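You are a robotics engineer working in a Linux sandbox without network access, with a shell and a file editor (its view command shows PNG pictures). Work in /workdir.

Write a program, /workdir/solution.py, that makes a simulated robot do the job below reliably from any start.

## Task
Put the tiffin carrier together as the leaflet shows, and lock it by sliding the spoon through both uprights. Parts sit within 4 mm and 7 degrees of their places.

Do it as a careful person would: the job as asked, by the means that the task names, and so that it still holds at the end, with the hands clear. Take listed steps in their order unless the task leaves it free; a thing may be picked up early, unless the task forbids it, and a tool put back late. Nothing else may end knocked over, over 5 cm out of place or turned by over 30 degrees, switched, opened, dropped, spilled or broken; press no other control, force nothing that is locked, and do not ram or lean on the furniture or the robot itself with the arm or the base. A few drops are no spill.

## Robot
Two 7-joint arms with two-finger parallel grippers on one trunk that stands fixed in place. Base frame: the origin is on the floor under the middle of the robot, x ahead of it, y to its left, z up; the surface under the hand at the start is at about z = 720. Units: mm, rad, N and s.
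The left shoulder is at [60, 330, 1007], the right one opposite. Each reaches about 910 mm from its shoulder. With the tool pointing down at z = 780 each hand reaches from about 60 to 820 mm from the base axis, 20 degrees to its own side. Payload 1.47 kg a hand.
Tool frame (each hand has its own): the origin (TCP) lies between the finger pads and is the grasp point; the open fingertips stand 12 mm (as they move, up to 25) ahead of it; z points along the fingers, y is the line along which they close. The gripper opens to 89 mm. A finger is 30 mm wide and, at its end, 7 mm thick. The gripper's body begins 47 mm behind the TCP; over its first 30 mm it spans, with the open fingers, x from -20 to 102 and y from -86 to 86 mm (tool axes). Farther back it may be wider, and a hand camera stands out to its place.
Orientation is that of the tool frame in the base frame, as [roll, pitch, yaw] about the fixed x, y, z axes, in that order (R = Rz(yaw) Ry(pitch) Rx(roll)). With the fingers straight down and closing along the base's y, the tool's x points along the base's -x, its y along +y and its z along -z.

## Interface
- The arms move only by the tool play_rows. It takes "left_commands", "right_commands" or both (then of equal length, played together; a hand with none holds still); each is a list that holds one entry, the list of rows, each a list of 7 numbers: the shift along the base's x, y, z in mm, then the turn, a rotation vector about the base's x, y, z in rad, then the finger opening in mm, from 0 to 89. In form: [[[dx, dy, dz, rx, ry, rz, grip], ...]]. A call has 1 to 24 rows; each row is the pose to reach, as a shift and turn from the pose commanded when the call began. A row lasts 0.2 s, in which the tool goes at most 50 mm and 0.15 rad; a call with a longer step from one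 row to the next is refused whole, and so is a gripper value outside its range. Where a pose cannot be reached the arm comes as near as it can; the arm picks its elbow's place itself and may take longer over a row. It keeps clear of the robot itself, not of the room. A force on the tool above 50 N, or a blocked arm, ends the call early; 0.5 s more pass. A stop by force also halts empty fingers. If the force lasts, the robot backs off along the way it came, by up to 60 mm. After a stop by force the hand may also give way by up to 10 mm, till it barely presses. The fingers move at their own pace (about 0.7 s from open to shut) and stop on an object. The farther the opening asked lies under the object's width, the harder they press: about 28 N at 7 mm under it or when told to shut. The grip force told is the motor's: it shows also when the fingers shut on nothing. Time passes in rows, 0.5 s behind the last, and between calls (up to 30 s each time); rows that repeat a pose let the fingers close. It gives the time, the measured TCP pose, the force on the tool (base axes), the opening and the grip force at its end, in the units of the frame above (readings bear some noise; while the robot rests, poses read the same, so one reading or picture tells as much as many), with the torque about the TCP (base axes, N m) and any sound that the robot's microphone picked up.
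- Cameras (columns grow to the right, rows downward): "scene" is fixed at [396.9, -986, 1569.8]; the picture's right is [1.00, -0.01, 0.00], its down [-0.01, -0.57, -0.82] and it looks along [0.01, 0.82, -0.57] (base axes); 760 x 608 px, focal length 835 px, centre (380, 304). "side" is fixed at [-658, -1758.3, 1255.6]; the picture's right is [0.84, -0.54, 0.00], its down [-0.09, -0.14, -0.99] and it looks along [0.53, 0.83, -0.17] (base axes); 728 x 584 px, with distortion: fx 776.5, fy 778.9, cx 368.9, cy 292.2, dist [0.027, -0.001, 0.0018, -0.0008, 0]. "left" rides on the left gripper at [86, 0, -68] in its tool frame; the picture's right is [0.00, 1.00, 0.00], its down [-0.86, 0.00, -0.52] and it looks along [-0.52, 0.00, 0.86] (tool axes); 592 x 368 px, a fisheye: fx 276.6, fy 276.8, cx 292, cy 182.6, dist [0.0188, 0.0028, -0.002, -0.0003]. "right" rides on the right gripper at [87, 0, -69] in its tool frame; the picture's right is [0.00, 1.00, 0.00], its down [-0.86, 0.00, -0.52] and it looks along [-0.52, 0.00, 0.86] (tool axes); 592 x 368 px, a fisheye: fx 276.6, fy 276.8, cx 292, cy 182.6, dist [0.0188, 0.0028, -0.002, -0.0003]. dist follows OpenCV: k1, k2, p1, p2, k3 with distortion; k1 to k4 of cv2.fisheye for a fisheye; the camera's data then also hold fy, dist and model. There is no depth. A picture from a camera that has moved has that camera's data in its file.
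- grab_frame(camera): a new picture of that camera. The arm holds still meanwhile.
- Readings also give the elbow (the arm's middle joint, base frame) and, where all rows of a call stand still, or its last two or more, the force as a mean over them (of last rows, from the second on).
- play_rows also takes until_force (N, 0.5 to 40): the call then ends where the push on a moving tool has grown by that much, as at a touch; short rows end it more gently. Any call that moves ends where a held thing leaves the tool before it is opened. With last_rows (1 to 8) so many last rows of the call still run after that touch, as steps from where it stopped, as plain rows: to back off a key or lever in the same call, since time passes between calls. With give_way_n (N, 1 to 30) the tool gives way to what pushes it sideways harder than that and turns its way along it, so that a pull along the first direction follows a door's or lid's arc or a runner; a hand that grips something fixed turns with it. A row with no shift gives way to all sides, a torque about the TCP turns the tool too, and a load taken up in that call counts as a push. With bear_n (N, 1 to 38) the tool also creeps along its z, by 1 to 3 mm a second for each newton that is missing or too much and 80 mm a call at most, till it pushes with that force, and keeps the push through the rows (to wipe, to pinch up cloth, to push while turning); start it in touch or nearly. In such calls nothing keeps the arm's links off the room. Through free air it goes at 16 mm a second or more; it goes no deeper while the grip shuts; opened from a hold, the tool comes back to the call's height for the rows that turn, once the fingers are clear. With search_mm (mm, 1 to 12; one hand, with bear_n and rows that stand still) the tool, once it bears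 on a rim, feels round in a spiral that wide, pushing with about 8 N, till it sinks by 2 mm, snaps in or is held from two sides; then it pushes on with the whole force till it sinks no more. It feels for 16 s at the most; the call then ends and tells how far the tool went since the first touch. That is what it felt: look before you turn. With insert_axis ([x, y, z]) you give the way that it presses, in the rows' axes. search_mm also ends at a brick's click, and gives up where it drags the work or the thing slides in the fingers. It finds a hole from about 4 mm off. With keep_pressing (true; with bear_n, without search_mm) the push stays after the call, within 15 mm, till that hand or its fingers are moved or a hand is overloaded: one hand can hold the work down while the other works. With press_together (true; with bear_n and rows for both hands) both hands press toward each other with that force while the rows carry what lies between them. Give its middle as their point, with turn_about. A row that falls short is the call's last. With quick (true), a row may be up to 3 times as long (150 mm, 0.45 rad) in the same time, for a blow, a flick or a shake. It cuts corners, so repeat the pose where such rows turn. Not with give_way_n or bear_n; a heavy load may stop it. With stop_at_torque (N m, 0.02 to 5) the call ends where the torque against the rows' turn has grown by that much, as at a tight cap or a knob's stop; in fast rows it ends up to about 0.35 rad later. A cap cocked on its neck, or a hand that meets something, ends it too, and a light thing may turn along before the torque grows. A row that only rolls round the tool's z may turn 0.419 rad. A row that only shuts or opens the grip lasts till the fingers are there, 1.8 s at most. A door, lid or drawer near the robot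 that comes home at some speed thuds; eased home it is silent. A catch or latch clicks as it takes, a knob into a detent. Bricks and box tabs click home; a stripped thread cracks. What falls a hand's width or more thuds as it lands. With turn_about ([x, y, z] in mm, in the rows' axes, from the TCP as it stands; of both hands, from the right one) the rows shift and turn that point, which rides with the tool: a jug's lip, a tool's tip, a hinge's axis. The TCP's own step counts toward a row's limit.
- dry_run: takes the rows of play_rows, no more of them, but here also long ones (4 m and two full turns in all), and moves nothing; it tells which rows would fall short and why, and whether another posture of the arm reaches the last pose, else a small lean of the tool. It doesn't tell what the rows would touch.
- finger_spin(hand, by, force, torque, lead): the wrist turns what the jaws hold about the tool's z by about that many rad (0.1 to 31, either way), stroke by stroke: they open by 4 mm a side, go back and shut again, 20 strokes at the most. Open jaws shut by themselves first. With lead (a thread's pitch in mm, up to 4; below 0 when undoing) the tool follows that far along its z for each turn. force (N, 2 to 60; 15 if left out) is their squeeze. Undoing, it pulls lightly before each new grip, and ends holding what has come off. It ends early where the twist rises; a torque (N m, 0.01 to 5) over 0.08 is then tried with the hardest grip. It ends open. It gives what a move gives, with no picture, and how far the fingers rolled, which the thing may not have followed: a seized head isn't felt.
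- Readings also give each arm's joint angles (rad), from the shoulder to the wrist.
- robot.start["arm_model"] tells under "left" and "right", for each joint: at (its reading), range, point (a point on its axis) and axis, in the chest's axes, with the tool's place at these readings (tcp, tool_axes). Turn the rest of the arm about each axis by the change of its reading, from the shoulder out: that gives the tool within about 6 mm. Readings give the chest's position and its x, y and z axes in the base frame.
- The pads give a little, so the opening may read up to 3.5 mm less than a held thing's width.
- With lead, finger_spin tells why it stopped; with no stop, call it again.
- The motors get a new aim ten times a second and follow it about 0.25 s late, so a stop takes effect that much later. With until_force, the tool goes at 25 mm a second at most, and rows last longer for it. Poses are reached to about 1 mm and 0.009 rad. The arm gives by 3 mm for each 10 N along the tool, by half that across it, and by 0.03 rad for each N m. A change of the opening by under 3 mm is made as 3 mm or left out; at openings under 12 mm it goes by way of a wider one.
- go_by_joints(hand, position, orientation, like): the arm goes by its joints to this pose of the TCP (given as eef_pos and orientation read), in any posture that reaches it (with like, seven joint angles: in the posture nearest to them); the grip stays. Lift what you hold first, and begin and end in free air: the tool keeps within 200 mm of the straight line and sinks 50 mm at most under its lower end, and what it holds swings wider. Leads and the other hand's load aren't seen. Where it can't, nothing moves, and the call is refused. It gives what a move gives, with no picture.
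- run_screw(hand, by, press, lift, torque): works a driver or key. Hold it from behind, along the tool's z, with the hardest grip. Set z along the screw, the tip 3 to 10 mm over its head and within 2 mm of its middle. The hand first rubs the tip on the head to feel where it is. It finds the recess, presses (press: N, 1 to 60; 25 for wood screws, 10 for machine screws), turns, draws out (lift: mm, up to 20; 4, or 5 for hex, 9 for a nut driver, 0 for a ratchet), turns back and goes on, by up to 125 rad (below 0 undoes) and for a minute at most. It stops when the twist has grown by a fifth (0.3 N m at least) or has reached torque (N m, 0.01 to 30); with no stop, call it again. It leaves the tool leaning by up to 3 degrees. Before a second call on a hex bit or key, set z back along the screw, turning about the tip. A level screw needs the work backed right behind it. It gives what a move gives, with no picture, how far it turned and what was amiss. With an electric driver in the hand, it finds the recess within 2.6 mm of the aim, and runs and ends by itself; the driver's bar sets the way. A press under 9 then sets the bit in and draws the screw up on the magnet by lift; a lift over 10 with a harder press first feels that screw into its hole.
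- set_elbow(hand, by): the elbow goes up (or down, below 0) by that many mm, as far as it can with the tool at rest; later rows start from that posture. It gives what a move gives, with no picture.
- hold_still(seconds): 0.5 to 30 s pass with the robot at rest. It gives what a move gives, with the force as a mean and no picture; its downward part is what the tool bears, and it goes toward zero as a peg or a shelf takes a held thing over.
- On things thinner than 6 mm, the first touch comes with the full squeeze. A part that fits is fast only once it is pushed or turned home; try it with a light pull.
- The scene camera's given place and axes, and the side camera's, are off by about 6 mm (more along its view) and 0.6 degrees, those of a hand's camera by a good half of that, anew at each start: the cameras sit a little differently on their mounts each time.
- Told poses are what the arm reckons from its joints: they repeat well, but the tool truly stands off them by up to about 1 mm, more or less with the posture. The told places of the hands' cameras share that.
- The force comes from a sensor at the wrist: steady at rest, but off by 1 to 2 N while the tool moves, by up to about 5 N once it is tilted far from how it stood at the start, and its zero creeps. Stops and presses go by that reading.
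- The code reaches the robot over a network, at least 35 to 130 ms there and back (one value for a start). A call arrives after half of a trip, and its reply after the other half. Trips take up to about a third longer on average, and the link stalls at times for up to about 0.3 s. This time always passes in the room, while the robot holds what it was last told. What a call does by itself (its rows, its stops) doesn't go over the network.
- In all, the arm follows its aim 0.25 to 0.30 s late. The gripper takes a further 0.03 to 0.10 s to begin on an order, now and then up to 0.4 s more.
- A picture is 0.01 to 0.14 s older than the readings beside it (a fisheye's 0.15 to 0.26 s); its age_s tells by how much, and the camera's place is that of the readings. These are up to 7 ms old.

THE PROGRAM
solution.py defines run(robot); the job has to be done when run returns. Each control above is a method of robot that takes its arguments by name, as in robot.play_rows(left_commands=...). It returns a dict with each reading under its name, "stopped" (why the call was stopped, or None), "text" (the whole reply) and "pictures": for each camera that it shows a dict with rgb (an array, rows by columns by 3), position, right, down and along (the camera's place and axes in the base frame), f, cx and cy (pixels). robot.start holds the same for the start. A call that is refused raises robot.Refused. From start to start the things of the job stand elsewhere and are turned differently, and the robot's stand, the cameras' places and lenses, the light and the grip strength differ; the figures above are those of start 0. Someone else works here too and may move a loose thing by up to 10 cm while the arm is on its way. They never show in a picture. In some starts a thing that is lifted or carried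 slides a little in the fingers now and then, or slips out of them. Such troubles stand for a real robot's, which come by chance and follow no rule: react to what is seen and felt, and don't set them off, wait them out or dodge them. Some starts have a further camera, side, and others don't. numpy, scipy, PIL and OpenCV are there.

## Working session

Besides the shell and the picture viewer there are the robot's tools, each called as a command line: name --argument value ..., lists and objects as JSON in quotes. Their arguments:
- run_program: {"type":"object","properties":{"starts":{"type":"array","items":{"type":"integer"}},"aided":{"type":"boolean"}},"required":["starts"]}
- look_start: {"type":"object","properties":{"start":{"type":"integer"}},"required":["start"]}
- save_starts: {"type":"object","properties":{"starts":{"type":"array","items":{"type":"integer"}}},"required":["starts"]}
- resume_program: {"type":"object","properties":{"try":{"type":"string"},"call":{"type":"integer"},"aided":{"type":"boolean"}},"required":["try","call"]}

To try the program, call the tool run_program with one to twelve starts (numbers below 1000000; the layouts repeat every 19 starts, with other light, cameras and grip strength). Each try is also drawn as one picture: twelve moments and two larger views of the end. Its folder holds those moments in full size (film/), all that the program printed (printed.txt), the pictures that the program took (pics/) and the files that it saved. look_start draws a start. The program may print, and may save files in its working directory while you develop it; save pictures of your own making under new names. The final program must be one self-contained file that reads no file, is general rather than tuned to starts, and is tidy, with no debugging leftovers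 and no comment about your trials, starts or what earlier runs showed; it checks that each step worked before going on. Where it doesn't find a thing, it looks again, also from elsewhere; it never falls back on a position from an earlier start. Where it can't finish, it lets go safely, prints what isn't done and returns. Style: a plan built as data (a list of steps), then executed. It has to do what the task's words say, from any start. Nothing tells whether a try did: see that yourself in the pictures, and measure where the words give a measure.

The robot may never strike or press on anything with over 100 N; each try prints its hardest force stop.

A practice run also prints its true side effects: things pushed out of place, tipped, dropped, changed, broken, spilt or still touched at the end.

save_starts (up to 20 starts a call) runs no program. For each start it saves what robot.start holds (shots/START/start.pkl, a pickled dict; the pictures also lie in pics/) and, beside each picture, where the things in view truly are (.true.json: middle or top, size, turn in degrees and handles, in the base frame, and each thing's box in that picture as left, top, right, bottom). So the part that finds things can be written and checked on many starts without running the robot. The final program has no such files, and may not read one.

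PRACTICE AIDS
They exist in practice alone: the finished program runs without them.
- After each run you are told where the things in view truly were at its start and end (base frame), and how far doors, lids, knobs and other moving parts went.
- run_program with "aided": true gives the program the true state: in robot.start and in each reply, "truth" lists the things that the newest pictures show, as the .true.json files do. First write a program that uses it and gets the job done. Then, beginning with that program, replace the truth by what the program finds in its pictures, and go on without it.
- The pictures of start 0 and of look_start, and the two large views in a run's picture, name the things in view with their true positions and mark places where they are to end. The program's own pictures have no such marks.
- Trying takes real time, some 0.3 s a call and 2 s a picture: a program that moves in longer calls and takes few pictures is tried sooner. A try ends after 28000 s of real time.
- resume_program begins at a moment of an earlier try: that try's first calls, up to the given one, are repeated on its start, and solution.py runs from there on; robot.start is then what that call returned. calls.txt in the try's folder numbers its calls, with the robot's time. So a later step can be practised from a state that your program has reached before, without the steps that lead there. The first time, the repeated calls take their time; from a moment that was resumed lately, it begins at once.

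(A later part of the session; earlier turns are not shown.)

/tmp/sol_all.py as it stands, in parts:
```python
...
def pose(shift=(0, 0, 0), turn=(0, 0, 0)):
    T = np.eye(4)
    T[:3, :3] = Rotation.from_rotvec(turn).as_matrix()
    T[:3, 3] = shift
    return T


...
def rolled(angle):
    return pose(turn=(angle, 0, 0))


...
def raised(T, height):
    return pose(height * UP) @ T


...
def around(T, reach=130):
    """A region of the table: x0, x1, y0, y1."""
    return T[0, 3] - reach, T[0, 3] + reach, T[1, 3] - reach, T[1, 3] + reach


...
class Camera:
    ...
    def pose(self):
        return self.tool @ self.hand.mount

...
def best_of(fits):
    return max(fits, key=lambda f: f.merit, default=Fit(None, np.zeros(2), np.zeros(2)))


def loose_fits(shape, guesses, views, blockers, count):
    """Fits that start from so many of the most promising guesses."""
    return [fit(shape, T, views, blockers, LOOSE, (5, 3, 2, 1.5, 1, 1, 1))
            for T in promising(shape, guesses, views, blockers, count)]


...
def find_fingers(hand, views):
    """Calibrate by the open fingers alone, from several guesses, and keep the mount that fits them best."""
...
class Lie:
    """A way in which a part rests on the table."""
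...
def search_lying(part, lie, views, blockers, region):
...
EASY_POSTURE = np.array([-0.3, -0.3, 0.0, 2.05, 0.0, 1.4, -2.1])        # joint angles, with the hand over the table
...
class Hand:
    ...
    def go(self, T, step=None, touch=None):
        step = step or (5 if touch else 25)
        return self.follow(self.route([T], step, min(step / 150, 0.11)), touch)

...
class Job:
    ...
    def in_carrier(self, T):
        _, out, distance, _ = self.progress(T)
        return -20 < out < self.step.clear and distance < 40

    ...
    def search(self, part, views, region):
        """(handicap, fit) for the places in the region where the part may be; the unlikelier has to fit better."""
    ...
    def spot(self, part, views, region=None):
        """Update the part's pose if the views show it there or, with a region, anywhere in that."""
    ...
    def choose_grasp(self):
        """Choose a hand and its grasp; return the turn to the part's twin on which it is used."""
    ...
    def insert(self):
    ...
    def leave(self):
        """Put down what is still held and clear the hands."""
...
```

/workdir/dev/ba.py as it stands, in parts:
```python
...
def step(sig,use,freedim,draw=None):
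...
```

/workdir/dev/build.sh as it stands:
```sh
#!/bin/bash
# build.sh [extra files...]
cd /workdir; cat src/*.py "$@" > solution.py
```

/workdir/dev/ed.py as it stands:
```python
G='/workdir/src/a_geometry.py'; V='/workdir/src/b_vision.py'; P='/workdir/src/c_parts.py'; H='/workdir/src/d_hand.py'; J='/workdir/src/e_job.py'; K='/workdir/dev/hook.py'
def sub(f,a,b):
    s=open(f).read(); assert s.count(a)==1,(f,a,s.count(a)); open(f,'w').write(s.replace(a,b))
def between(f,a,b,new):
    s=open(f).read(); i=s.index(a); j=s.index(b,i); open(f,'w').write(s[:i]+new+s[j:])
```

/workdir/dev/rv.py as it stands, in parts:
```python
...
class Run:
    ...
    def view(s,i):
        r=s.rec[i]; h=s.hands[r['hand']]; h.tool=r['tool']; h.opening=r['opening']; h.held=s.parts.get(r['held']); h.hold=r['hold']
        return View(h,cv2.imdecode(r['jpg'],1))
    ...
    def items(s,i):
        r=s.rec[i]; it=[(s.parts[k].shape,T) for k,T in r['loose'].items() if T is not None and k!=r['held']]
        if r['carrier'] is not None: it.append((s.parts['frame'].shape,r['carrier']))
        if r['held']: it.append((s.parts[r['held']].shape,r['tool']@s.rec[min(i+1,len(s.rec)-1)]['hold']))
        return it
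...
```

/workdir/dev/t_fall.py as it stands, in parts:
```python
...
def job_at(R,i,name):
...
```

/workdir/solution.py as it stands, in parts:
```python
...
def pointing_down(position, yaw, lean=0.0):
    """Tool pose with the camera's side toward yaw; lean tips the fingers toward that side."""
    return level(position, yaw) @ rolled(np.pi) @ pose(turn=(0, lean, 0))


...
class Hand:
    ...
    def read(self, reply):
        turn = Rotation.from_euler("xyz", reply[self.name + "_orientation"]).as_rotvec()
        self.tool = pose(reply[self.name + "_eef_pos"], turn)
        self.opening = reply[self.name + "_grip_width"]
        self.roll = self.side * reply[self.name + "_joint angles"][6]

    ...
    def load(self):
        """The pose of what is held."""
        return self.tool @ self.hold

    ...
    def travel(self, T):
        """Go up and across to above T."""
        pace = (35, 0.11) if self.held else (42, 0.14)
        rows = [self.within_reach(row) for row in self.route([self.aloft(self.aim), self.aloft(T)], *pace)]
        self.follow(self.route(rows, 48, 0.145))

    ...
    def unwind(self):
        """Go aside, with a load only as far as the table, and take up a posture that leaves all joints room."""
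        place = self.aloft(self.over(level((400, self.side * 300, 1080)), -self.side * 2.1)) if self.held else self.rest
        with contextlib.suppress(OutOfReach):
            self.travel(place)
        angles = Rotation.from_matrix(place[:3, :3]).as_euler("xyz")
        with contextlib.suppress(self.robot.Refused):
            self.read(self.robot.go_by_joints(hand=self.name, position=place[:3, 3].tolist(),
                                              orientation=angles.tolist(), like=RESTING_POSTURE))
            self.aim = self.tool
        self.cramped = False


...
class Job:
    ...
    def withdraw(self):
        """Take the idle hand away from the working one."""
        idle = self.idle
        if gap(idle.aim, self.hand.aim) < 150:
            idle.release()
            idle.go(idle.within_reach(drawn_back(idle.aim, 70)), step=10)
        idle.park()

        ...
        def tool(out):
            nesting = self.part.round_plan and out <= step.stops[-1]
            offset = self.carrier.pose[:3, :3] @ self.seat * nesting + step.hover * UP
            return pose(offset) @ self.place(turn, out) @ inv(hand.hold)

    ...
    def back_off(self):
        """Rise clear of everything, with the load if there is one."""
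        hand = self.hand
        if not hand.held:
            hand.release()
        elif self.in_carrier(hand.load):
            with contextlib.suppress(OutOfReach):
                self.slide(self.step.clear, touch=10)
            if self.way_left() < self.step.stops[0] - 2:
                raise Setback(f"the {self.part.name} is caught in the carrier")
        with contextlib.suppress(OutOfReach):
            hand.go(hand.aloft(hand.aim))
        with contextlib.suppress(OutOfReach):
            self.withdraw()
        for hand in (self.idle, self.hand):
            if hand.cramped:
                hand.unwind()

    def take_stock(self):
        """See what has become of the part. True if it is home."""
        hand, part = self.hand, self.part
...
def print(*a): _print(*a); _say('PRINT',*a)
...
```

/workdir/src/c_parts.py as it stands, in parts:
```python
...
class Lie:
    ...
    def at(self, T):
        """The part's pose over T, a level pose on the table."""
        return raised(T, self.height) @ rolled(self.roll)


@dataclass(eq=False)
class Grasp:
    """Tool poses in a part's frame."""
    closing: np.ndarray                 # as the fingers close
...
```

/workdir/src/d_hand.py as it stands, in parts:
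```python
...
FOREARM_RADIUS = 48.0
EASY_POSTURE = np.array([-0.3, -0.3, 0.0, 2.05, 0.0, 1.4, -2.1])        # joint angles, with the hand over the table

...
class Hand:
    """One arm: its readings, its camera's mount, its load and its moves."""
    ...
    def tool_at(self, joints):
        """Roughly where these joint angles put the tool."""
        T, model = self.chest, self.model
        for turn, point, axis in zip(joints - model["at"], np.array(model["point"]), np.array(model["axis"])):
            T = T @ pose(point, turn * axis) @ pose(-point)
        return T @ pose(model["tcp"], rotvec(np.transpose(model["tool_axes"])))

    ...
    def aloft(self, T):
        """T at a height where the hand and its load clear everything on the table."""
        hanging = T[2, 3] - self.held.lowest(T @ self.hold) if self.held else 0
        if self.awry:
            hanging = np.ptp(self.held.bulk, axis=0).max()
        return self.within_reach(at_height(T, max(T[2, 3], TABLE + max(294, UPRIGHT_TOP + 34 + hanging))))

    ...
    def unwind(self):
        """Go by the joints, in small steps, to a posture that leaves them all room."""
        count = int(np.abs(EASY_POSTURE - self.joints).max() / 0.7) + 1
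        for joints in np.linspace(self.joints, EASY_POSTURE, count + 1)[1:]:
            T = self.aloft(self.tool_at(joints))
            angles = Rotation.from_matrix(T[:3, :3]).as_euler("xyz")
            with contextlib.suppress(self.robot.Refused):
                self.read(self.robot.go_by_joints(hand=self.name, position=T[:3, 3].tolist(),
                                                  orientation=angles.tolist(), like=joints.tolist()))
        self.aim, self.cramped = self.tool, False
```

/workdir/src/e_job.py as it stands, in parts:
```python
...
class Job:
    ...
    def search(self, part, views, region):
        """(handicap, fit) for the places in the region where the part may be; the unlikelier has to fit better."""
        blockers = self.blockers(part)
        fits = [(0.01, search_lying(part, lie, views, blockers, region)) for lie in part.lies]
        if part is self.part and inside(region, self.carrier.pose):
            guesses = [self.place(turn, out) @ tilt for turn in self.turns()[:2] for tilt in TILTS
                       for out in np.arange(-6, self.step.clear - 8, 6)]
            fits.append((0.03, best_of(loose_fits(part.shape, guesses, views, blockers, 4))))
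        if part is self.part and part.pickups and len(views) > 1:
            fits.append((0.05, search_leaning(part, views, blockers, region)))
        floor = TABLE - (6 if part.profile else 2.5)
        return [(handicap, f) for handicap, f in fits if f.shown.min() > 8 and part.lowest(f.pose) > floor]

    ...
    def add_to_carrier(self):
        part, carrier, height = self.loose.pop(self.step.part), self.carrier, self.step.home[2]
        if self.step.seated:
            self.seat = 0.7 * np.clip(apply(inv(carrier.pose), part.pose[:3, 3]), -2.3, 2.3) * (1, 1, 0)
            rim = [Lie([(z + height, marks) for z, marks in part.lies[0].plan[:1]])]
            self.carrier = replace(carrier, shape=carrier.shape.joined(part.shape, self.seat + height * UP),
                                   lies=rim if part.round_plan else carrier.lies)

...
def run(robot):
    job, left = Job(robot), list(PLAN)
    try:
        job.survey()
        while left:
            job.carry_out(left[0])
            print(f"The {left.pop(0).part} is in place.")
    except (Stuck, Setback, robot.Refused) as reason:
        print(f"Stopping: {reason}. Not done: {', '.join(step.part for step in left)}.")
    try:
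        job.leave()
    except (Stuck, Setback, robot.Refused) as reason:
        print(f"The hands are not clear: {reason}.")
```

```bash
cd /workdir; PYTHONPATH=dev:$PYTHONPATH python - <<'E'
from ed import *
sub(H,'[-0.3, -0.3, 0.0, 2.05, 0.0, 1.4, -2.1]','[-0.2, -0.3, 0.0, 2.05, 0.0, 1.4, -2.1]')
sub(J,'''        with contextlib.suppress(OutOfReach):
            self.withdraw()
        if hand.cramped:
            hand.unwind()
''','''        for hand in (self.idle, self.hand):
            with contextlib.suppress(OutOfReach):
                self.withdraw()
            if hand.cramped:
                hand.unwind()
''')
E
cat > dev/unw.py <<'E'
import sys,pickle,zlib,base64,subprocess,numpy as np
start,rec=pickle.load(open('/workdir/runs/022_start142/views.pkl','rb'))
start=dict(start); start['pictures']={k:{**p,'rgb':np.zeros_like(p['rgb'])} for k,p in start['pictures'].items() if k in('left','right')}
blob=base64.b64encode(zlib.compress(pickle.dumps((start,rec[102]['hold'])))).decode()
subprocess.run(['/workdir/dev/build.sh'],cwd='/workdir')
open('/workdir/solution.py','a').write('''
import pickle,zlib,base64
def run(robot):
    now=robot.start; start,hold=pickle.loads(zlib.decompress(base64.b64decode(%r)))
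    class R:
        Refused=robot.Refused
        def __getattr__(s,n):
            def call(**k):
                try: r=getattr(robot,n)(**k)
                except robot.Refused as e: print('REFUSED',n,e,np.round(k.get('like',0),2)); raise
                print(n,r.get('time'),r.get('right_eef_pos'),r.get('right_joint angles'),r.get('right_grip_width'),r.get('stopped')); return r
            return call
    r=R(); r.start=start
    job=Job(r); h=job.hands[1]; h.read(robot.hold_still(seconds=0.5)); h.aim=h.tool; h.grip=0; h.held=job.loose['spoon']; h.hold=hold; h.grasp=h.held.grasps[0]
    print(h.tool[:3,3],h.joints,h.opening)
    h.unwind()
    h.travel(pointing_down((600,-100,1014),0))
'''%blob)
E
python dev/unw.py
```

```text
(no output)
```

resume_program --try "022_start142" --call 359 --aided true

```text
start 142: the program crashed; ended at 822 s after 7 calls; force stops 0; side effects: tiffin spoon is still touched; picture: runs/023_start142/film.png
truly, at the start (base frame, mm): tiffin frame middle [557.0, -148.0, 819.0], turned -90.0 degrees; deep tiffin tin middle [426.0, 137.0, 751.0], turned -147.0 degrees; medium tiffin tin middle [617.0, -327.0, 746.0], turned 62.0 degrees; shallow tiffin tin middle [616.0, 391.0, 741.0], turned -154.0 degrees; tiffin lid middle [413.0, -38.0, 733.0], turned -172.0 degrees; tiffin handle middle [586.0, -4.0, 756.0], turned 57.0 degrees; tiffin spoon middle [630.0, 201.0, 744.0], turned -90.0 degrees; leaflet middle [857.0, -99.0, 853.0], turned -97.0 degrees
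truly, at the end (base frame, mm): tiffin frame middle [557.0, -148.0, 819.0], turned -90.0 degrees; deep tiffin tin middle [558.0, -148.0, 755.0], turned -90.0 degrees; medium tiffin tin middle [558.0, -148.0, 806.0], turned -90.0 degrees; shallow tiffin tin middle [558.0, -149.0, 847.0], turned 90.0 degrees; tiffin lid middle [557.0, -148.0, 875.0], turned 126.0 degrees; tiffin handle middle [558.0, -149.0, 907.0], turned 91.0 degrees; tiffin spoon middle [635.0, -265.0, 1097.0], turned 42.0 degrees; leaflet middle [857.0, -99.0, 853.0], turned -97.0 degrees
[ 378.7  -76.3 1042.7] [ 1.1    0.559 -0.475  1.216  3.081 -1.653 -2.672] 27.5
go_by_joints 817.6 [594.7, -213.4, 1097.8] [0.798, 0.382, -0.321, 1.381, 2.442, -1.056, -2.546] 27.5 None
go_by_joints 819.2 [719.4, -285.6, 1223.4] [0.565, 0.215, -0.265, 1.555, 1.824, -0.438, -2.421] 27.5 None
REFUSED go_by_joints it found no way there; nothing moved [ 0.32  0.04 -0.19  1.72  1.23  0.18 -2.33]
REFUSED go_by_joints it found no way there; nothing moved [ 0.06 -0.13 -0.09  1.88  0.62  0.79 -2.21]
REFUSED go_by_joints it found no way there; nothing moved [-0.2  -0.3   0.    2.05  0.    1.4  -2.1 ]
play_rows 822.4 [675.8, -219.7, 1148.0] [0.318, 0.838, 0.499, 0.45, 2.07, -1.388, -3.074] 27.5 None
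Traceback (most recent call last):
  File "solution.py", line 1842, in run
    h.travel(pointing_down((600,-100,1014),0))
    ~~~~~~~~^^^^^^^^^^^^^^^^^^^^^^^^^^^^^^^^^^
  File "solution.py", line 1100, in travel
    self.follow(self.route(rows, 48, 0.145))
    ~~~~~~~~~~~^^^^^^^^^^^^^^^^^^^^^^^^^^^^^
  File "solution.py", line 1070, in follow
    return all(self.play(poses[i:i + 22], **options) for i in range(0, len(poses), 22))
  File "solution.py", line 1070, in <genexpr>
    return all(self.play(poses[i:i + 22], **options) for i in range(0, len(poses), 22))
               ~~~~~~~~~^^^^^^^^^^^^^^^^^^^^^^^^^^^^
  File "solution.py", line 1062, in play
    raise OutOfReach(f"the {self.name} arm has fallen short")
<run_path>.OutOfReach: the right arm has fallen short
```

```bash
cd /workdir; python - <<'E'
s=open('dev/unw.py').read()
s=s[:s.index("    h.unwind()")]+'''    def go(q,like=True,raw=False):
        T=h.tool_at(np.array(q)); T=T if raw else h.aloft(T)
        print('target',np.round(q,2),T[:3,3].round(),T[:3,2].round(2))
        a=Rotation.from_matrix(T[:3,:3]).as_euler('xyz')
        try: h.read(r.go_by_joints(hand='right',position=T[:3,3].tolist(),orientation=a.tolist(),**({'like':list(map(float,q))} if like else {}))); h.aim=h.tool; return True
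        except robot.Refused: return False
    qs=np.linspace(h.joints,EASY_POSTURE,16)[1:]
    for q in qs:
        go(q,raw=True) or go(q,False,True)
\'\'\'%blob)
'''
open('dev/unw.py','w').write(s)
E
python dev/unw.py
```

```text
(no output)
```

resume_program --try "022_start142" --call 359 --aided true

```text
start 142: the program ran to its end; ended at 835 s after 16 calls; force stops 0; side effects: tiffin spoon is still touched; picture: runs/024_start142/film.png
truly, at the start (base frame, mm): tiffin frame middle [557.0, -148.0, 819.0], turned -90.0 degrees; deep tiffin tin middle [426.0, 137.0, 751.0], turned -147.0 degrees; medium tiffin tin middle [617.0, -327.0, 746.0], turned 62.0 degrees; shallow tiffin tin middle [616.0, 391.0, 741.0], turned -154.0 degrees; tiffin lid middle [413.0, -38.0, 733.0], turned -172.0 degrees; tiffin handle middle [586.0, -4.0, 756.0], turned 57.0 degrees; tiffin spoon middle [630.0, 201.0, 744.0], turned -90.0 degrees; leaflet middle [857.0, -99.0, 853.0], turned -97.0 degrees
truly, at the end (base frame, mm): tiffin frame middle [557.0, -148.0, 819.0], turned -90.0 degrees; deep tiffin tin middle [558.0, -148.0, 755.0], turned -90.0 degrees; medium tiffin tin middle [558.0, -148.0, 806.0], turned -90.0 degrees; shallow tiffin tin middle [558.0, -149.0, 847.0], turned 90.0 degrees; tiffin lid middle [557.0, -148.0, 875.0], turned 126.0 degrees; tiffin handle middle [558.0, -149.0, 907.0], turned 91.0 degrees; tiffin spoon middle [465.0, -479.0, 1048.0], turned 109.0 degrees
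. -213. 1098.] [ 0.64 -0.39 -0.67]
go_by_joints 820.1 [594.6, -212.2, 1097.1] [0.866, 0.394, -0.417, 1.381, 2.482, -1.038, -2.564] 27.5 None
target [ 0.75  0.33 -0.35  1.44  2.26 -0.84 -2.52] [ 649. -249. 1139.] [ 0.78 -0.34 -0.52]
go_by_joints 821.1 [649.5, -248.2, 1138.3] [0.775, 0.342, -0.38, 1.424, 2.283, -0.841, -2.534] 27.5 None
target [ 0.67  0.27 -0.32  1.49  2.05 -0.64 -2.48] [ 691. -273. 1183.] [ 0.89 -0.26 -0.37]
go_by_joints 822.2 [690.5, -273.8, 1181.2] [0.684, 0.274, -0.337, 1.504, 2.046, -0.632, -2.466] 27.5 None
target [ 0.58  0.22 -0.29  1.55  1.85 -0.43 -2.44] [ 719. -285. 1223.] [ 0.96 -0.14 -0.26]
go_by_joints 823.4 [719.2, -284.9, 1223.0] [0.658, 0.222, -0.377, 1.548, 1.881, -0.415, -2.459] 27.5 None
target [ 0.49  0.16 -0.25  1.61  1.64 -0.23 -2.41] [ 734. -286. 1255.] [ 0.98  0.   -0.19]
go_by_joints 824.5 [734.3, -286.8, 1254.2] [0.52, 0.157, -0.283, 1.616, 1.614, -0.227, -2.368] 27.5 None
target [ 0.41  0.1  -0.22  1.66  1.44 -0.02 -2.37] [ 737. -279. 1272.] [ 0.97  0.15 -0.18]
go_by_joints 825.7 [736.6, -278.3, 1271.6] [0.487, 0.103, -0.304, 1.66, 1.457, -0.024, -2.379] 27.5 None
target [ 0.32  0.04 -0.19  1.72  1.23  0.18 -2.33] [ 727. -270. 1272.] [ 0.93  0.29 -0.24]
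go_by_joints 826.9 [727.1, -269.9, 1271.1] [0.461, 0.044, -0.335, 1.717, 1.253, 0.182, -2.344] 27.5 None
target [ 0.23 -0.01 -0.16  1.77  1.03  0.38 -2.29] [ 707. -263. 1254.] [ 0.85  0.38 -0.36]
go_by_joints 828.2 [707.0, -263.3, 1253.2] [0.438, -0.016, -0.358, 1.777, 1.031, 0.372, -2.293] 27.5 None
target [ 0.15 -0.07 -0.13  1.83  0.82  0.59 -2.25] [ 675. -266. 1221.] [ 0.74  0.42 -0.52]
go_by_joints 829.5 [674.7, -265.5, 1220.5] [0.175, -0.075, -0.152, 1.836, 0.824, 0.578, -2.255] 27.5 None
target [ 0.06 -0.13 -0.1   1.88  0.62  0.79 -2.21] [ 633. -281. 1179.] [ 0.6   0.4  -0.69]
go_by_joints 831.4 [633.3, -281.8, 1180.3] [0.136, -0.127, -0.168, 1.876, 0.599, 0.794, -2.203] 27.5 None
target [-0.03 -0.19 -0.06  1.94  0.41  0.99 -2.18] [ 580. -312. 1134.] [ 0.43  0.31 -0.85]
go_by_joints 832.4 [579.9, -311.9, 1135.4] [0.0, -0.188, -0.087, 1.941, 0.408, 0.988, -2.173] 27.5 None
target [-0.11 -0.24 -0.03  1.99  0.21  1.2  -2.14] [ 515. -355. 1095.] [ 0.22  0.17 -0.96]
go_by_joints 833.5 [515.7, -355.4, 1096.4] [-0.045, -0.244, -0.091, 1.993, 0.185, 1.194, -2.121] 27.5 None
target [-0.2  -0.3   0.    2.05  0.    1.4  -2.1 ] [ 440. -407. 1070.] [-0.01  0.   -1.  ]
go_by_joints 835.3 [440.6, -406.8, 1069.8] [-0.166, -0.3, -0.028, 2.051, -0.009, 1.398, -2.091] 27.5 None
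```

```bash
cd /workdir; PYTHONPATH=dev:$PYTHONPATH python - <<'E'
from ed import *
sub(H,'[-0.2, -0.3, 0.0, 2.05, 0.0, 1.4, -2.1])        #','[-0.2, -0.3, 0.0, 2.05, 0.0, 1.4, -1.0])      #')
sub(H,'.max() / 0.7) + 1','.max() / 0.2) + 1')
s=open('dev/unw.py').read()
s=s[:s.index("    def go(q")]+'''    h.unwind()
    h.travel(pointing_down((600,-100,1014),0))
\'\'\'%blob)
'''
open('dev/unw.py','w').write(s)
E
python dev/unw.py
```

```text
(no output)
```

resume_program --try "022_start142" --call 359 --aided true

```text
start 142: the program ran to its end; ended at 839 s after 18 calls; force stops 0; side effects: tiffin spoon is still touched; picture: runs/025_start142/film.png
truly, at the start (base frame, mm): tiffin frame middle [557.0, -148.0, 819.0], turned -90.0 degrees; deep tiffin tin middle [426.0, 137.0, 751.0], turned -147.0 degrees; medium tiffin tin middle [617.0, -327.0, 746.0], turned 62.0 degrees; shallow tiffin tin middle [616.0, 391.0, 741.0], turned -154.0 degrees; tiffin lid middle [413.0, -38.0, 733.0], turned -172.0 degrees; tiffin handle middle [586.0, -4.0, 756.0], turned 57.0 degrees; tiffin spoon middle [630.0, 201.0, 744.0], turned -90.0 degrees; leaflet middle [857.0, -99.0, 853.0], turned -97.0 degrees
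truly, at the end (base frame, mm): tiffin frame middle [557.0, -148.0, 819.0], turned -90.0 degrees; deep tiffin tin middle [558.0, -148.0, 755.0], turned -90.0 degrees; medium tiffin tin middle [558.0, -148.0, 806.0], turned -90.0 degrees; shallow tiffin tin middle [558.0, -149.0, 847.0], turned 90.0 degrees; tiffin lid middle [557.0, -148.0, 875.0], turned 126.0 degrees; tiffin handle middle [558.0, -149.0, 907.0], turned 91.0 degrees; tiffin spoon middle [523.0, -100.0, 993.0], turned 0.0 degrees; leaflet middle [857.0, -99.0, 853.0], turned -97.0 degrees
[ 378.7  -76.3 1042.7] [ 1.1    0.559 -0.475  1.216  3.081 -1.653 -2.672] 27.5
go_by_joints 817.1 [451.2, -118.2, 1045.6] [1.004, 0.499, -0.415, 1.271, 2.875, -1.463, -2.553] 27.5 None
go_by_joints 818.2 [520.8, -163.4, 1062.1] [0.929, 0.45, -0.403, 1.321, 2.691, -1.271, -2.461] 27.5 None
go_by_joints 819.2 [583.0, -204.5, 1090.9] [0.852, 0.398, -0.377, 1.372, 2.496, -1.086, -2.347] 27.5 None
go_by_joints 821.1 [636.2, -240.3, 1128.0] [0.822, 0.353, -0.422, 1.415, 2.349, -0.881, -2.283] 27.5 None
go_by_joints 822.1 [678.9, -266.9, 1168.6] [0.73, 0.291, -0.372, 1.482, 2.131, -0.686, -2.155] 27.5 None
go_by_joints 823.2 [709.7, -281.9, 1208.6] [0.572, 0.234, -0.246, 1.529, 1.911, -0.52, -2.04] 27.5 None
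go_by_joints 824.4 [729.6, -286.1, 1241.8] [0.574, 0.187, -0.311, 1.587, 1.717, -0.318, -1.916] 27.5 None
go_by_joints 825.6 [737.3, -283.3, 1264.9] [0.522, 0.136, -0.316, 1.621, 1.597, -0.12, -1.88] 27.5 None
go_by_joints 826.6 [734.0, -274.9, 1273.3] [0.497, 0.08, -0.342, 1.681, 1.391, 0.068, -1.768] 27.5 None
go_by_joints 827.7 [720.5, -266.0, 1266.8] [0.48, 0.021, -0.374, 1.738, 1.162, 0.262, -1.632] 27.5 None
go_by_joints 828.8 [697.7, -262.9, 1244.6] [0.456, -0.037, -0.389, 1.794, 0.941, 0.435, -1.508] 27.5 None
go_by_joints 830.0 [666.1, -267.8, 1211.1] [0.133, -0.087, -0.124, 1.845, 0.771, 0.632, -1.421] 27.5 None
go_by_joints 831.0 [623.9, -284.5, 1170.7] [0.096, -0.14, -0.134, 1.894, 0.564, 0.824, -1.307] 27.5 None
go_by_joints 832.1 [571.6, -315.3, 1128.2] [-0.033, -0.199, -0.059, 1.957, 0.382, 1.009, -1.203] 27.5 None
go_by_joints 833.1 [510.2, -358.1, 1092.6] [-0.084, -0.246, -0.059, 2.0, 0.182, 1.21, -1.098] 27.5 None
go_by_joints 834.2 [440.5, -406.9, 1070.3] [-0.14, -0.3, -0.052, 2.047, -0.012, 1.403, -0.988] 27.5 None
play_rows 838.6 [599.4, -99.9, 1014.5] [0.154, 0.405, 0.328, 1.396, -0.134, 1.363, 0.485] 27.5 None
```

```bash
cd /workdir; PYTHONPATH=dev:$PYTHONPATH python - <<'E'
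from ed import *
sub(P,'''        return raised(T, self.height) @ rolled(self.roll)
''','''        return raised(T, self.height) @ rolled(self.roll)

    def lifted(self, by):
        """The same on something that is so high."""
        return replace(self, plan=[(z + by, marks) for z, marks in self.plan], height=self.height + by)
''')
sub(J,'''            fits.append((0.03, best_of(loose_fits(part.shape, guesses, views, blockers, 4))))
''','''            fits.append((0.03, best_of(loose_fits(part.shape, guesses, views, blockers, 4))))
            on_top = [part.lies[0].lifted(self.step.home[2] + out) for out in (0, 6) if part.round_plan]
            fits += [(0.04, search_lying(part, lie, views, blockers, around(self.carrier.pose, 60))) for lie in on_top]
''')
sub(J,'''            rim = [Lie([(z + height, marks) for z, marks in part.lies[0].plan[:1]])]
''','''            rim = [Lie(part.lies[0].lifted(height).plan[:1])]
''')
sub(J,'''    try:
        job.leave()
    except (Stuck, Setback, robot.Refused) as reason:
        print(f"The hands are not clear: {reason}.")
''','''    for _ in range(3):
        try:
            return job.leave()
        except (Stuck, Setback, robot.Refused) as reason:
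            print(f"The hands are not clear: {reason}.")
''')
E
cat > /tmp/c4.py <<'E'
import sys; sys.path.insert(0,'/workdir/dev')
from t_fall import *
R=Run('022_start140'); h=R.hands['right']; find_fingers(h,[R.view(i) for i in (3,4,5)])
for ids in ([66,67,68,69],[66,67],[70,71,72,73,74,75]):
    job=job_at(R,ids[0],'lid'); views=[R.view(i) for i in ids]; p=job.part
    print('carrier',job.spot(job.carrier,views,around(job.carrier.pose)),job.carrier.pose[:3,3]); t0=time.process_time()
    for hc,f in job.search(p,views,around(p.pose,250)): print('  ',hc,'%.2f'%f.merit,f.pose[:3,3])
    print(job.spot(p,views,around(p.pose,250)),p.pose[:3,3],time.process_time()-t0)
Hand.can_follow=lambda s,w:True; Hand.park=lambda s:None
print(job.choose_grasp(),job.hand.name,job.in_carrier(p.pose))
E
python /tmp/c4.py
```

```text
carrier False [476.06 155.35 720.02]
   0.03 0.18 [472.34 156.24 875.87]
   0.04 0.36 [451.11 158.72 861.8 ]
   0.04 0.80 [449.92 159.32 867.8 ]
True [449.92 159.32 867.8 ] 7.678493992
carrier False [476.06 155.35 720.02]
   0.01 0.13 [205.26 -24.68 720.  ]
   0.04 0.38 [449.01 158.66 861.8 ]
   0.04 0.82 [450.29 159.01 867.8 ]
True [450.29 159.01 867.8 ] 2.5478961329999947
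carrier True [473.8  149.86 720.  ]
   0.03 0.21 [470.81 151.42 856.29]
   0.04 0.45 [449.97 159.05 861.8 ]
   0.04 0.78 [450.22 159.27 867.8 ]
True [450.22 159.27 867.8 ] 7.865086806000001
[[ 0.87 -0.5   0.    0.  ]
 [ 0.5   0.87  0.    0.  ]
 [ 0.    0.    1.    0.  ]
 [ 0.    0.    0.    1.  ]] left True
```

```bash
cd /workdir; dev/build.sh dev/hook.py; python -m pyflakes solution.py 2>/dev/null | head; awk 'length>120' src/*.py; cp -r src /tmp/src_026
```

```text
(no output)
```

run_program --starts '[152,153,154,155,156,157,158,159,160,161,162,163]' --aided true

```text
start 152: the program ran to its end; ended at 800 s after 356 calls; force stops 0; side effects: none; picture: runs/026_start152/film.png
truly, at the start (base frame, mm): tiffin frame middle [448.0, 164.0, 819.0], turned 71.0 degrees; deep tiffin tin middle [358.0, 401.0, 751.0], turned 11.0 degrees; medium tiffin tin middle [348.0, -194.0, 746.0], turned -172.0 degrees; shallow tiffin tin middle [450.0, 563.0, 741.0], turned -113.0 degrees; tiffin lid middle [405.0, -9.0, 733.0], turned -60.0 degrees; tiffin handle middle [607.0, -4.0, 756.0], turned 141.0 degrees; tiffin spoon middle [580.0, 351.0, 744.0], turned -90.0 degrees; leaflet middle [800.0, -87.0, 853.0], turned -87.0 degrees
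truly, at the end (base frame, mm): tiffin frame middle [448.0, 164.0, 819.0], turned 72.0 degrees; deep tiffin tin middle [448.0, 164.0, 755.0], turned 72.0 degrees; medium tiffin tin middle [449.0, 163.0, 806.0], turned -108.0 degrees; shallow tiffin tin middle [449.0, 163.0, 847.0], turned 72.0 degrees; tiffin lid middle [449.0, 162.0, 875.0], turned 11.0 degrees; tiffin handle middle [448.0, 164.0, 907.0], turned -108.0 degrees; tiffin spoon middle [453.0, 182.0, 894.0], turned 72.0 degrees
The deep tin is in place.
The medium tin is in place.
The shallow tin is in place.
The lid is in place.
The handle is in place.
The spoon is in place.

start 153: the program ran to its end; ended at 781 s after 324 calls; force stops 0; side effects: none; picture: runs/026_start153/film.png
truly, at the start (base frame, mm): tiffin frame middle [501.0, 103.0, 819.0], turned 149.0 degrees; deep tiffin tin middle [478.0, 272.0, 751.0], turned 75.0 degrees; medium tiffin tin middle [521.0, -256.0, 746.0], turned 128.0 degrees; shallow tiffin tin middle [479.0, 504.0, 741.0], turned 176.0 degrees; tiffin lid middle [421.0, -49.0, 733.0], turned 89.0 degrees; tiffin handle middle [574.0, -63.0, 756.0], turned -156.0 degrees; tiffin spoon middle [630.0, 251.0, 744.0], turned -90.0 degrees; leaflet middle [805.0, -202.0, 853.0], turned -85.0 degrees
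truly, at the end (base frame, mm): tiffin frame middle [501.0, 103.0, 819.0], turned 149.0 degrees; deep tiffin tin middle [501.0, 102.0, 755.0], turned -31.0 degrees; medium tiffin tin middle [501.0, 102.0, 806.0], turned -31.0 degrees; shallow tiffin tin middle [501.0, 101.0, 847.0], turned 149.0 degrees; tiffin lid middle [501.0, 100.0, 875.0], turned 30.0 degrees; tiffin handle middle [501.0, 103.0, 907.0], turned 149.0 degrees; tiffin spoon middle [486.0, 112.0, 894.0], turned 149.0 degrees
The deep tin is in place.
The medium tin is in place.
The shallow tin is in place.
The lid is in place.
Setback: the handle is not between the fingers.
The handle is in place.
The spoon is in place.

start 154: the program ran to its end; ended at 825 s after 361 calls; force stops 0; side effects: none; picture: runs/026_start154/film.png
truly, at the start (base frame, mm): tiffin frame middle [332.0, 53.0, 819.0], turned -74.0 degrees; deep tiffin tin middle [352.0, 224.0, 751.0], turned 155.0 degrees; medium tiffin tin middle [533.0, -339.0, 746.0], turned -29.0 degrees; shallow tiffin tin middle [354.0, 486.0, 741.0], turned -124.0 degrees; tiffin lid middle [317.0, -100.0, 733.0], turned -82.0 degrees; tiffin handle middle [470.0, 17.0, 756.0], turned 76.0 degrees; tiffin spoon middle [530.0, 201.0, 744.0], turned -90.0 degrees; leaflet middle [760.0, -140.0, 853.0], turned -93.0 degrees; tiffin carrier carton middle [790.0, 580.0, 840.0], turned -98.0 degrees
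truly, at the end (base frame, mm): tiffin frame middle [330.0, 58.0, 819.0], turned -75.0 degrees; deep tiffin tin middle [331.0, 58.0, 755.0], turned 106.0 degrees; medium tiffin tin middle [330.0, 58.0, 806.0], turned 105.0 degrees; shallow tiffin tin middle [329.0, 58.0, 847.0], turned 105.0 degrees; tiffin lid middle [328.0, 57.0, 875.0], turned -159.0 degrees; tiffin handle middle [329.0, 59.0, 907.0], turned -74.0 degrees; tiffin spoon middle [335.0, 40.0, 894.0], turned -75.0 degrees
The deep tin is in place.
The medium tin is in place.
The shallow tin is in place.
The lid is in place.
The handle is in place.
Setback: the spoon has met an upright.
Setback: the spoon has met an upright.
Setback: the spoon has met an upright.
The spoon is in place.

start 155: the program ran to its end; ended at 675 s after 302 calls; force stops 0; side effects: none; picture: runs/026_start155/film.png
truly, at the start (base frame, mm): tiffin frame middle [338.0, 224.0, 819.0], turned -27.0 degrees; deep tiffin tin middle [344.0, 503.0, 751.0], turned -82.0 degrees; medium tiffin tin middle [481.0, -216.0, 746.0], turned -122.0 degrees; shallow tiffin tin middle [496.0, 627.0, 741.0], turned -179.0 degrees; tiffin lid middle [451.0, 50.0, 733.0], turned -109.0 degrees; tiffin handle middle [668.0, 272.0, 756.0], turned 36.0 degrees; tiffin spoon middle [530.0, 351.0, 744.0], turned -90.0 degrees; leaflet middle [731.0, -70.0, 853.0], turned -94.0 degrees
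truly, at the end (base frame, mm): tiffin frame middle [338.0, 224.0, 819.0], turned -27.0 degrees; deep tiffin tin middle [339.0, 224.0, 755.0], turned -27.0 degrees; medium tiffin tin middle [338.0, 224.0, 806.0], turned 153.0 degrees; shallow tiffin tin middle [338.0, 223.0, 847.0], turned 154.0 degrees; tiffin lid middle [338.0, 222.0, 875.0], turned -17.0 degrees; tiffin handle middle [337.0, 224.0, 907.0], turned -26.0 degrees; tiffin spoon middle [352.0, 216.0, 894.0], turned -26.0 degrees
Setback: the deep tin has left the fingers.
The deep tin is in place.
The medium tin is in place.
The shallow tin is in place.
The lid is in place.
The handle is in place.
The spoon is in place.

start 156: the program ran to its end; ended at 639 s after 276 calls; force stops 0; side effects: none; picture: runs/026_start156/film.png
truly, at the start (base frame, mm): tiffin frame middle [397.0, 42.0, 819.0], turned 78.0 degrees; deep tiffin tin middle [316.0, 201.0, 751.0], turned -177.0 degrees; medium tiffin tin middle [425.0, -351.0, 746.0], turned -15.0 degrees; shallow tiffin tin middle [470.0, 402.0, 741.0], turned 101.0 degrees; tiffin lid middle [326.0, -173.0, 733.0], turned -81.0 degrees; tiffin handle middle [492.0, -133.0, 756.0], turned -42.0 degrees; tiffin spoon middle [530.0, 151.0, 744.0], turned -90.0 degrees; leaflet middle [735.0, -270.0, 853.0], turned -80.0 degrees
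truly, at the end (base frame, mm): tiffin frame middle [398.0, 41.0, 819.0], turned 78.0 degrees; deep tiffin tin middle [398.0, 42.0, 755.0], turned -102.0 degrees; medium tiffin tin middle [398.0, 42.0, 806.0], turned 78.0 degrees; shallow tiffin tin middle [398.0, 41.0, 847.0], turned 79.0 degrees; tiffin lid middle [398.0, 42.0, 875.0], turned -152.0 degrees; tiffin handle middle [398.0, 41.0, 907.0], turned 79.0 degrees; tiffin spoon middle [401.0, 60.0, 894.0], turned 78.0 degrees
The deep tin is in place.
The medium tin is in place.
The shallow tin is in place.
The lid is in place.
The handle is in place.
The spoon is in place.

start 157: the program ran to its end; ended at 655 s after 280 calls; force stops 0; side effects: none; picture: runs/026_start157/film.png
truly, at the start (base frame, mm): tiffin frame middle [348.0, 124.0, 819.0], turned -128.0 degrees; deep tiffin tin middle [290.0, 327.0, 751.0], turned 85.0 degrees; medium tiffin tin middle [374.0, -263.0, 746.0], turned 125.0 degrees; shallow tiffin tin middle [442.0, 461.0, 741.0], turned -12.0 degrees; tiffin lid middle [289.0, -43.0, 733.0], turned -93.0 degrees; tiffin handle middle [535.0, -22.0, 756.0], turned -1.0 degrees; tiffin spoon middle [530.0, 251.0, 744.0], turned -90.0 degrees; leaflet middle [741.0, -127.0, 853.0], turned -91.0 degrees
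truly, at the end (base frame, mm): tiffin frame middle [348.0, 124.0, 819.0], turned -129.0 degrees; deep tiffin tin middle [347.0, 125.0, 755.0], turned 52.0 degrees; medium tiffin tin middle [347.0, 124.0, 806.0], turned 51.0 degrees; shallow tiffin tin middle [347.0, 124.0, 847.0], turned -129.0 degrees; tiffin lid middle [347.0, 124.0, 875.0], turned -162.0 degrees; tiffin handle middle [347.0, 124.0, 907.0], turned 51.0 degrees; tiffin spoon middle [358.0, 137.0, 894.0], turned 51.0 degrees
The deep tin is in place.
The medium tin is in place.
The shallow tin is in place.
The lid is in place.
The handle is in place.
The spoon is in place.

start 158: the program ran to its end; ended at 754 s after 319 calls; force stops 0; side effects: none; picture: runs/026_start158/film.png
truly, at the start (base frame, mm): tiffin frame middle [540.0, 225.0, 819.0], turned -43.0 degrees; deep tiffin tin middle [570.0, 419.0, 751.0], turned 15.0 degrees; medium tiffin tin middle [646.0, -301.0, 746.0], turned -47.0 degrees; shallow tiffin tin middle [878.0, 177.0, 741.0], turned -108.0 degrees; tiffin lid middle [506.0, -26.0, 733.0], turned 84.0 degrees; tiffin handle middle [664.0, 61.0, 756.0], turned -19.0 degrees; tiffin spoon middle [730.0, 251.0, 744.0], turned -90.0 degrees
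truly, at the end (base frame, mm): tiffin frame middle [540.0, 225.0, 819.0], turned -42.0 degrees; deep tiffin tin middle [541.0, 224.0, 755.0], turned -42.0 degrees; medium tiffin tin middle [541.0, 223.0, 806.0], turned 138.0 degrees; shallow tiffin tin middle [541.0, 224.0, 847.0], turned 138.0 degrees; tiffin lid middle [540.0, 224.0, 875.0], turned 8.0 degrees; tiffin handle middle [541.0, 225.0, 907.0], turned -43.0 degrees; tiffin spoon middle [527.0, 238.0, 894.0], turned 137.0 degrees
The deep tin is in place.
Setback: the medium tin has moved.
The medium tin is in place.
The shallow tin is in place.
Setback: the lid has left the fingers.
The lid is in place.
The handle is in place.
The spoon is in place.

start 159: the program ran to its end; ended at 626 s after 276 calls; force stops 0; side effects: none; picture: runs/026_start159/film.png
truly, at the start (base frame, mm): tiffin frame middle [474.0, 149.0, 819.0], turned 80.0 degrees; deep tiffin tin middle [329.0, 431.0, 751.0], turned -73.0 degrees; medium tiffin tin middle [381.0, -248.0, 746.0], turned 130.0 degrees; shallow tiffin tin middle [557.0, 501.0, 741.0], turned -93.0 degrees; tiffin lid middle [345.0, -50.0, 733.0], turned -65.0 degrees; tiffin handle middle [572.0, -143.0, 756.0], turned -133.0 degrees; tiffin spoon middle [580.0, 301.0, 744.0], turned -90.0 degrees; leaflet middle [763.0, -27.0, 853.0], turned -89.0 degrees
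truly, at the end (base frame, mm): tiffin frame middle [474.0, 149.0, 819.0], turned 81.0 degrees; deep tiffin tin middle [475.0, 149.0, 755.0], turned -99.0 degrees; medium tiffin tin middle [475.0, 148.0, 806.0], turned -100.0 degrees; shallow tiffin tin middle [475.0, 148.0, 847.0], turned 81.0 degrees; tiffin lid middle [474.0, 149.0, 875.0], turned -105.0 degrees; tiffin handle middle [474.0, 149.0, 907.0], turned -99.0 degrees; tiffin spoon middle [477.0, 168.0, 894.0], turned 81.0 degrees
The deep tin is in place.
The medium tin is in place.
The shallow tin is in place.
The lid is in place.
The handle is in place.
The spoon is in place.

start 160: the program ran to its end; ended at 641 s after 277 calls; force stops 0; side effects: none; picture: runs/026_start160/film.png
truly, at the start (base frame, mm): tiffin frame middle [282.0, 151.0, 819.0], turned -178.0 degrees; deep tiffin tin middle [274.0, 359.0, 751.0], turned 74.0 degrees; medium tiffin tin middle [333.0, -172.0, 746.0], turned 148.0 degrees; shallow tiffin tin middle [319.0, 579.0, 741.0], turned 124.0 degrees; tiffin lid middle [385.0, -5.0, 733.0], turned -95.0 degrees; tiffin handle middle [540.0, 103.0, 756.0], turned 97.0 degrees; tiffin spoon middle [530.0, 351.0, 744.0], turned -90.0 degrees
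truly, at the end (base frame, mm): tiffin frame middle [282.0, 151.0, 819.0], turned -178.0 degrees; deep tiffin tin middle [283.0, 150.0, 755.0], turned 2.0 degrees; medium tiffin tin middle [283.0, 149.0, 806.0], turned -178.0 degrees; shallow tiffin tin middle [282.0, 149.0, 847.0], turned 2.0 degrees; tiffin lid middle [283.0, 150.0, 875.0], turned 115.0 degrees; tiffin handle middle [282.0, 150.0, 907.0], turned 2.0 degrees; tiffin spoon middle [299.0, 151.0, 894.0], turned 2.0 degrees
The deep tin is in place.
The medium tin is in place.
The shallow tin is in place.
The lid is in place.
The handle is in place.
The spoon is in place.

start 161: the program ran to its end; ended at 857 s after 376 calls; force stops 0; side effects: none; picture: runs/026_start161/film.png
truly, at the start (base frame, mm): tiffin frame middle [557.0, -148.0, 819.0], turned -90.0 degrees; deep tiffin tin middle [426.0, 137.0, 751.0], turned -147.0 degrees; medium tiffin tin middle [617.0, -327.0, 746.0], turned 62.0 degrees; shallow tiffin tin middle [616.0, 391.0, 741.0], turned -154.0 degrees; tiffin lid middle [413.0, -38.0, 733.0], turned -172.0 degrees; tiffin handle middle [586.0, -4.0, 756.0], turned 57.0 degrees; tiffin spoon middle [630.0, 201.0, 744.0], turned -90.0 degrees
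truly, at the end (base frame, mm): tiffin frame middle [557.0, -148.0, 819.0], turned -90.0 degrees; deep tiffin tin middle [557.0, -148.0, 755.0], turned 90.0 degrees; medium tiffin tin middle [557.0, -148.0, 806.0], turned 90.0 degrees; shallow tiffin tin middle [556.0, -148.0, 847.0], turned 90.0 degrees; tiffin lid middle [557.0, -148.0, 875.0], turned -55.0 degrees; tiffin handle middle [558.0, -148.0, 907.0], turned 90.0 degrees; tiffin spoon middle [557.0, -130.0, 894.0], turned 90.0 degrees
Setback: the deep tin has left the fingers.
The deep tin is in place.
The medium tin is in place.
The shallow tin is in place.
The lid is in place.
The handle is in place.
Setback: the spoon has left the fingers.
The spoon is in place.

start 162: the program ran to its end; ended at 710 s after 309 calls; force stops 0; side effects: none; picture: runs/026_start162/film.png
truly, at the start (base frame, mm): tiffin frame middle [427.0, 144.0, 819.0], turned -13.0 degrees; deep tiffin tin middle [397.0, 338.0, 751.0], turned -89.0 degrees; medium tiffin tin middle [423.0, -200.0, 746.0], turned -176.0 degrees; shallow tiffin tin middle [533.0, 365.0, 741.0], turned 101.0 degrees; tiffin lid middle [474.0, -50.0, 733.0], turned 178.0 degrees; tiffin handle middle [608.0, -56.0, 756.0], turned 66.0 degrees; tiffin spoon middle [630.0, 251.0, 744.0], turned -90.0 degrees
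truly, at the end (base frame, mm): tiffin frame middle [427.0, 144.0, 819.0], turned -13.0 degrees; deep tiffin tin middle [428.0, 143.0, 755.0], turned -13.0 degrees; medium tiffin tin middle [428.0, 143.0, 806.0], turned -14.0 degrees; shallow tiffin tin middle [428.0, 143.0, 847.0], turned -14.0 degrees; tiffin lid middle [427.0, 142.0, 875.0], turned -134.0 degrees; tiffin handle middle [427.0, 145.0, 907.0], turned -13.0 degrees; tiffin spoon middle [445.0, 139.0, 894.0], turned -13.0 degrees
The deep tin is in place.
The medium tin is in place.
The shallow tin is in place.
The lid is in place.
Setback: the handle has left the fingers.
The handle is in place.
The spoon is in place.

start 163: the program ran to its end; ended at 637 s after 278 calls; force stops 0; side effects: none; picture: runs/026_start163/film.png
truly, at the start (base frame, mm): tiffin frame middle [457.0, 68.0, 819.0], turned 52.0 degrees; deep tiffin tin middle [473.0, 238.0, 751.0], turned -16.0 degrees; medium tiffin tin middle [485.0, -312.0, 746.0], turned -69.0 degrees; shallow tiffin tin middle [462.0, 530.0, 741.0], turned 69.0 degrees; tiffin lid middle [447.0, -118.0, 733.0], turned -134.0 degrees; tiffin handle middle [626.0, 26.0, 756.0], turned 95.0 degrees; tiffin spoon middle [630.0, 251.0, 744.0], turned -90.0 degrees
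truly, at the end (base frame, mm): tiffin frame middle [457.0, 68.0, 819.0], turned 52.0 degrees; deep tiffin tin middle [457.0, 69.0, 755.0], turned -128.0 degrees; medium tiffin tin middle [457.0, 69.0, 806.0], turned -128.0 degrees; shallow tiffin tin middle [457.0, 68.0, 847.0], turned 52.0 degrees; tiffin lid middle [457.0, 69.0, 875.0], turned 156.0 degrees; tiffin handle middle [457.0, 69.0, 907.0], turned 53.0 degrees; tiffin spoon middle [468.0, 83.0, 894.0], turned 52.0 degrees
The deep tin is in place.
The medium tin is in place.
The shallow tin is in place.
The lid is in place.
The handle is in place.
The spoon is in place.
```

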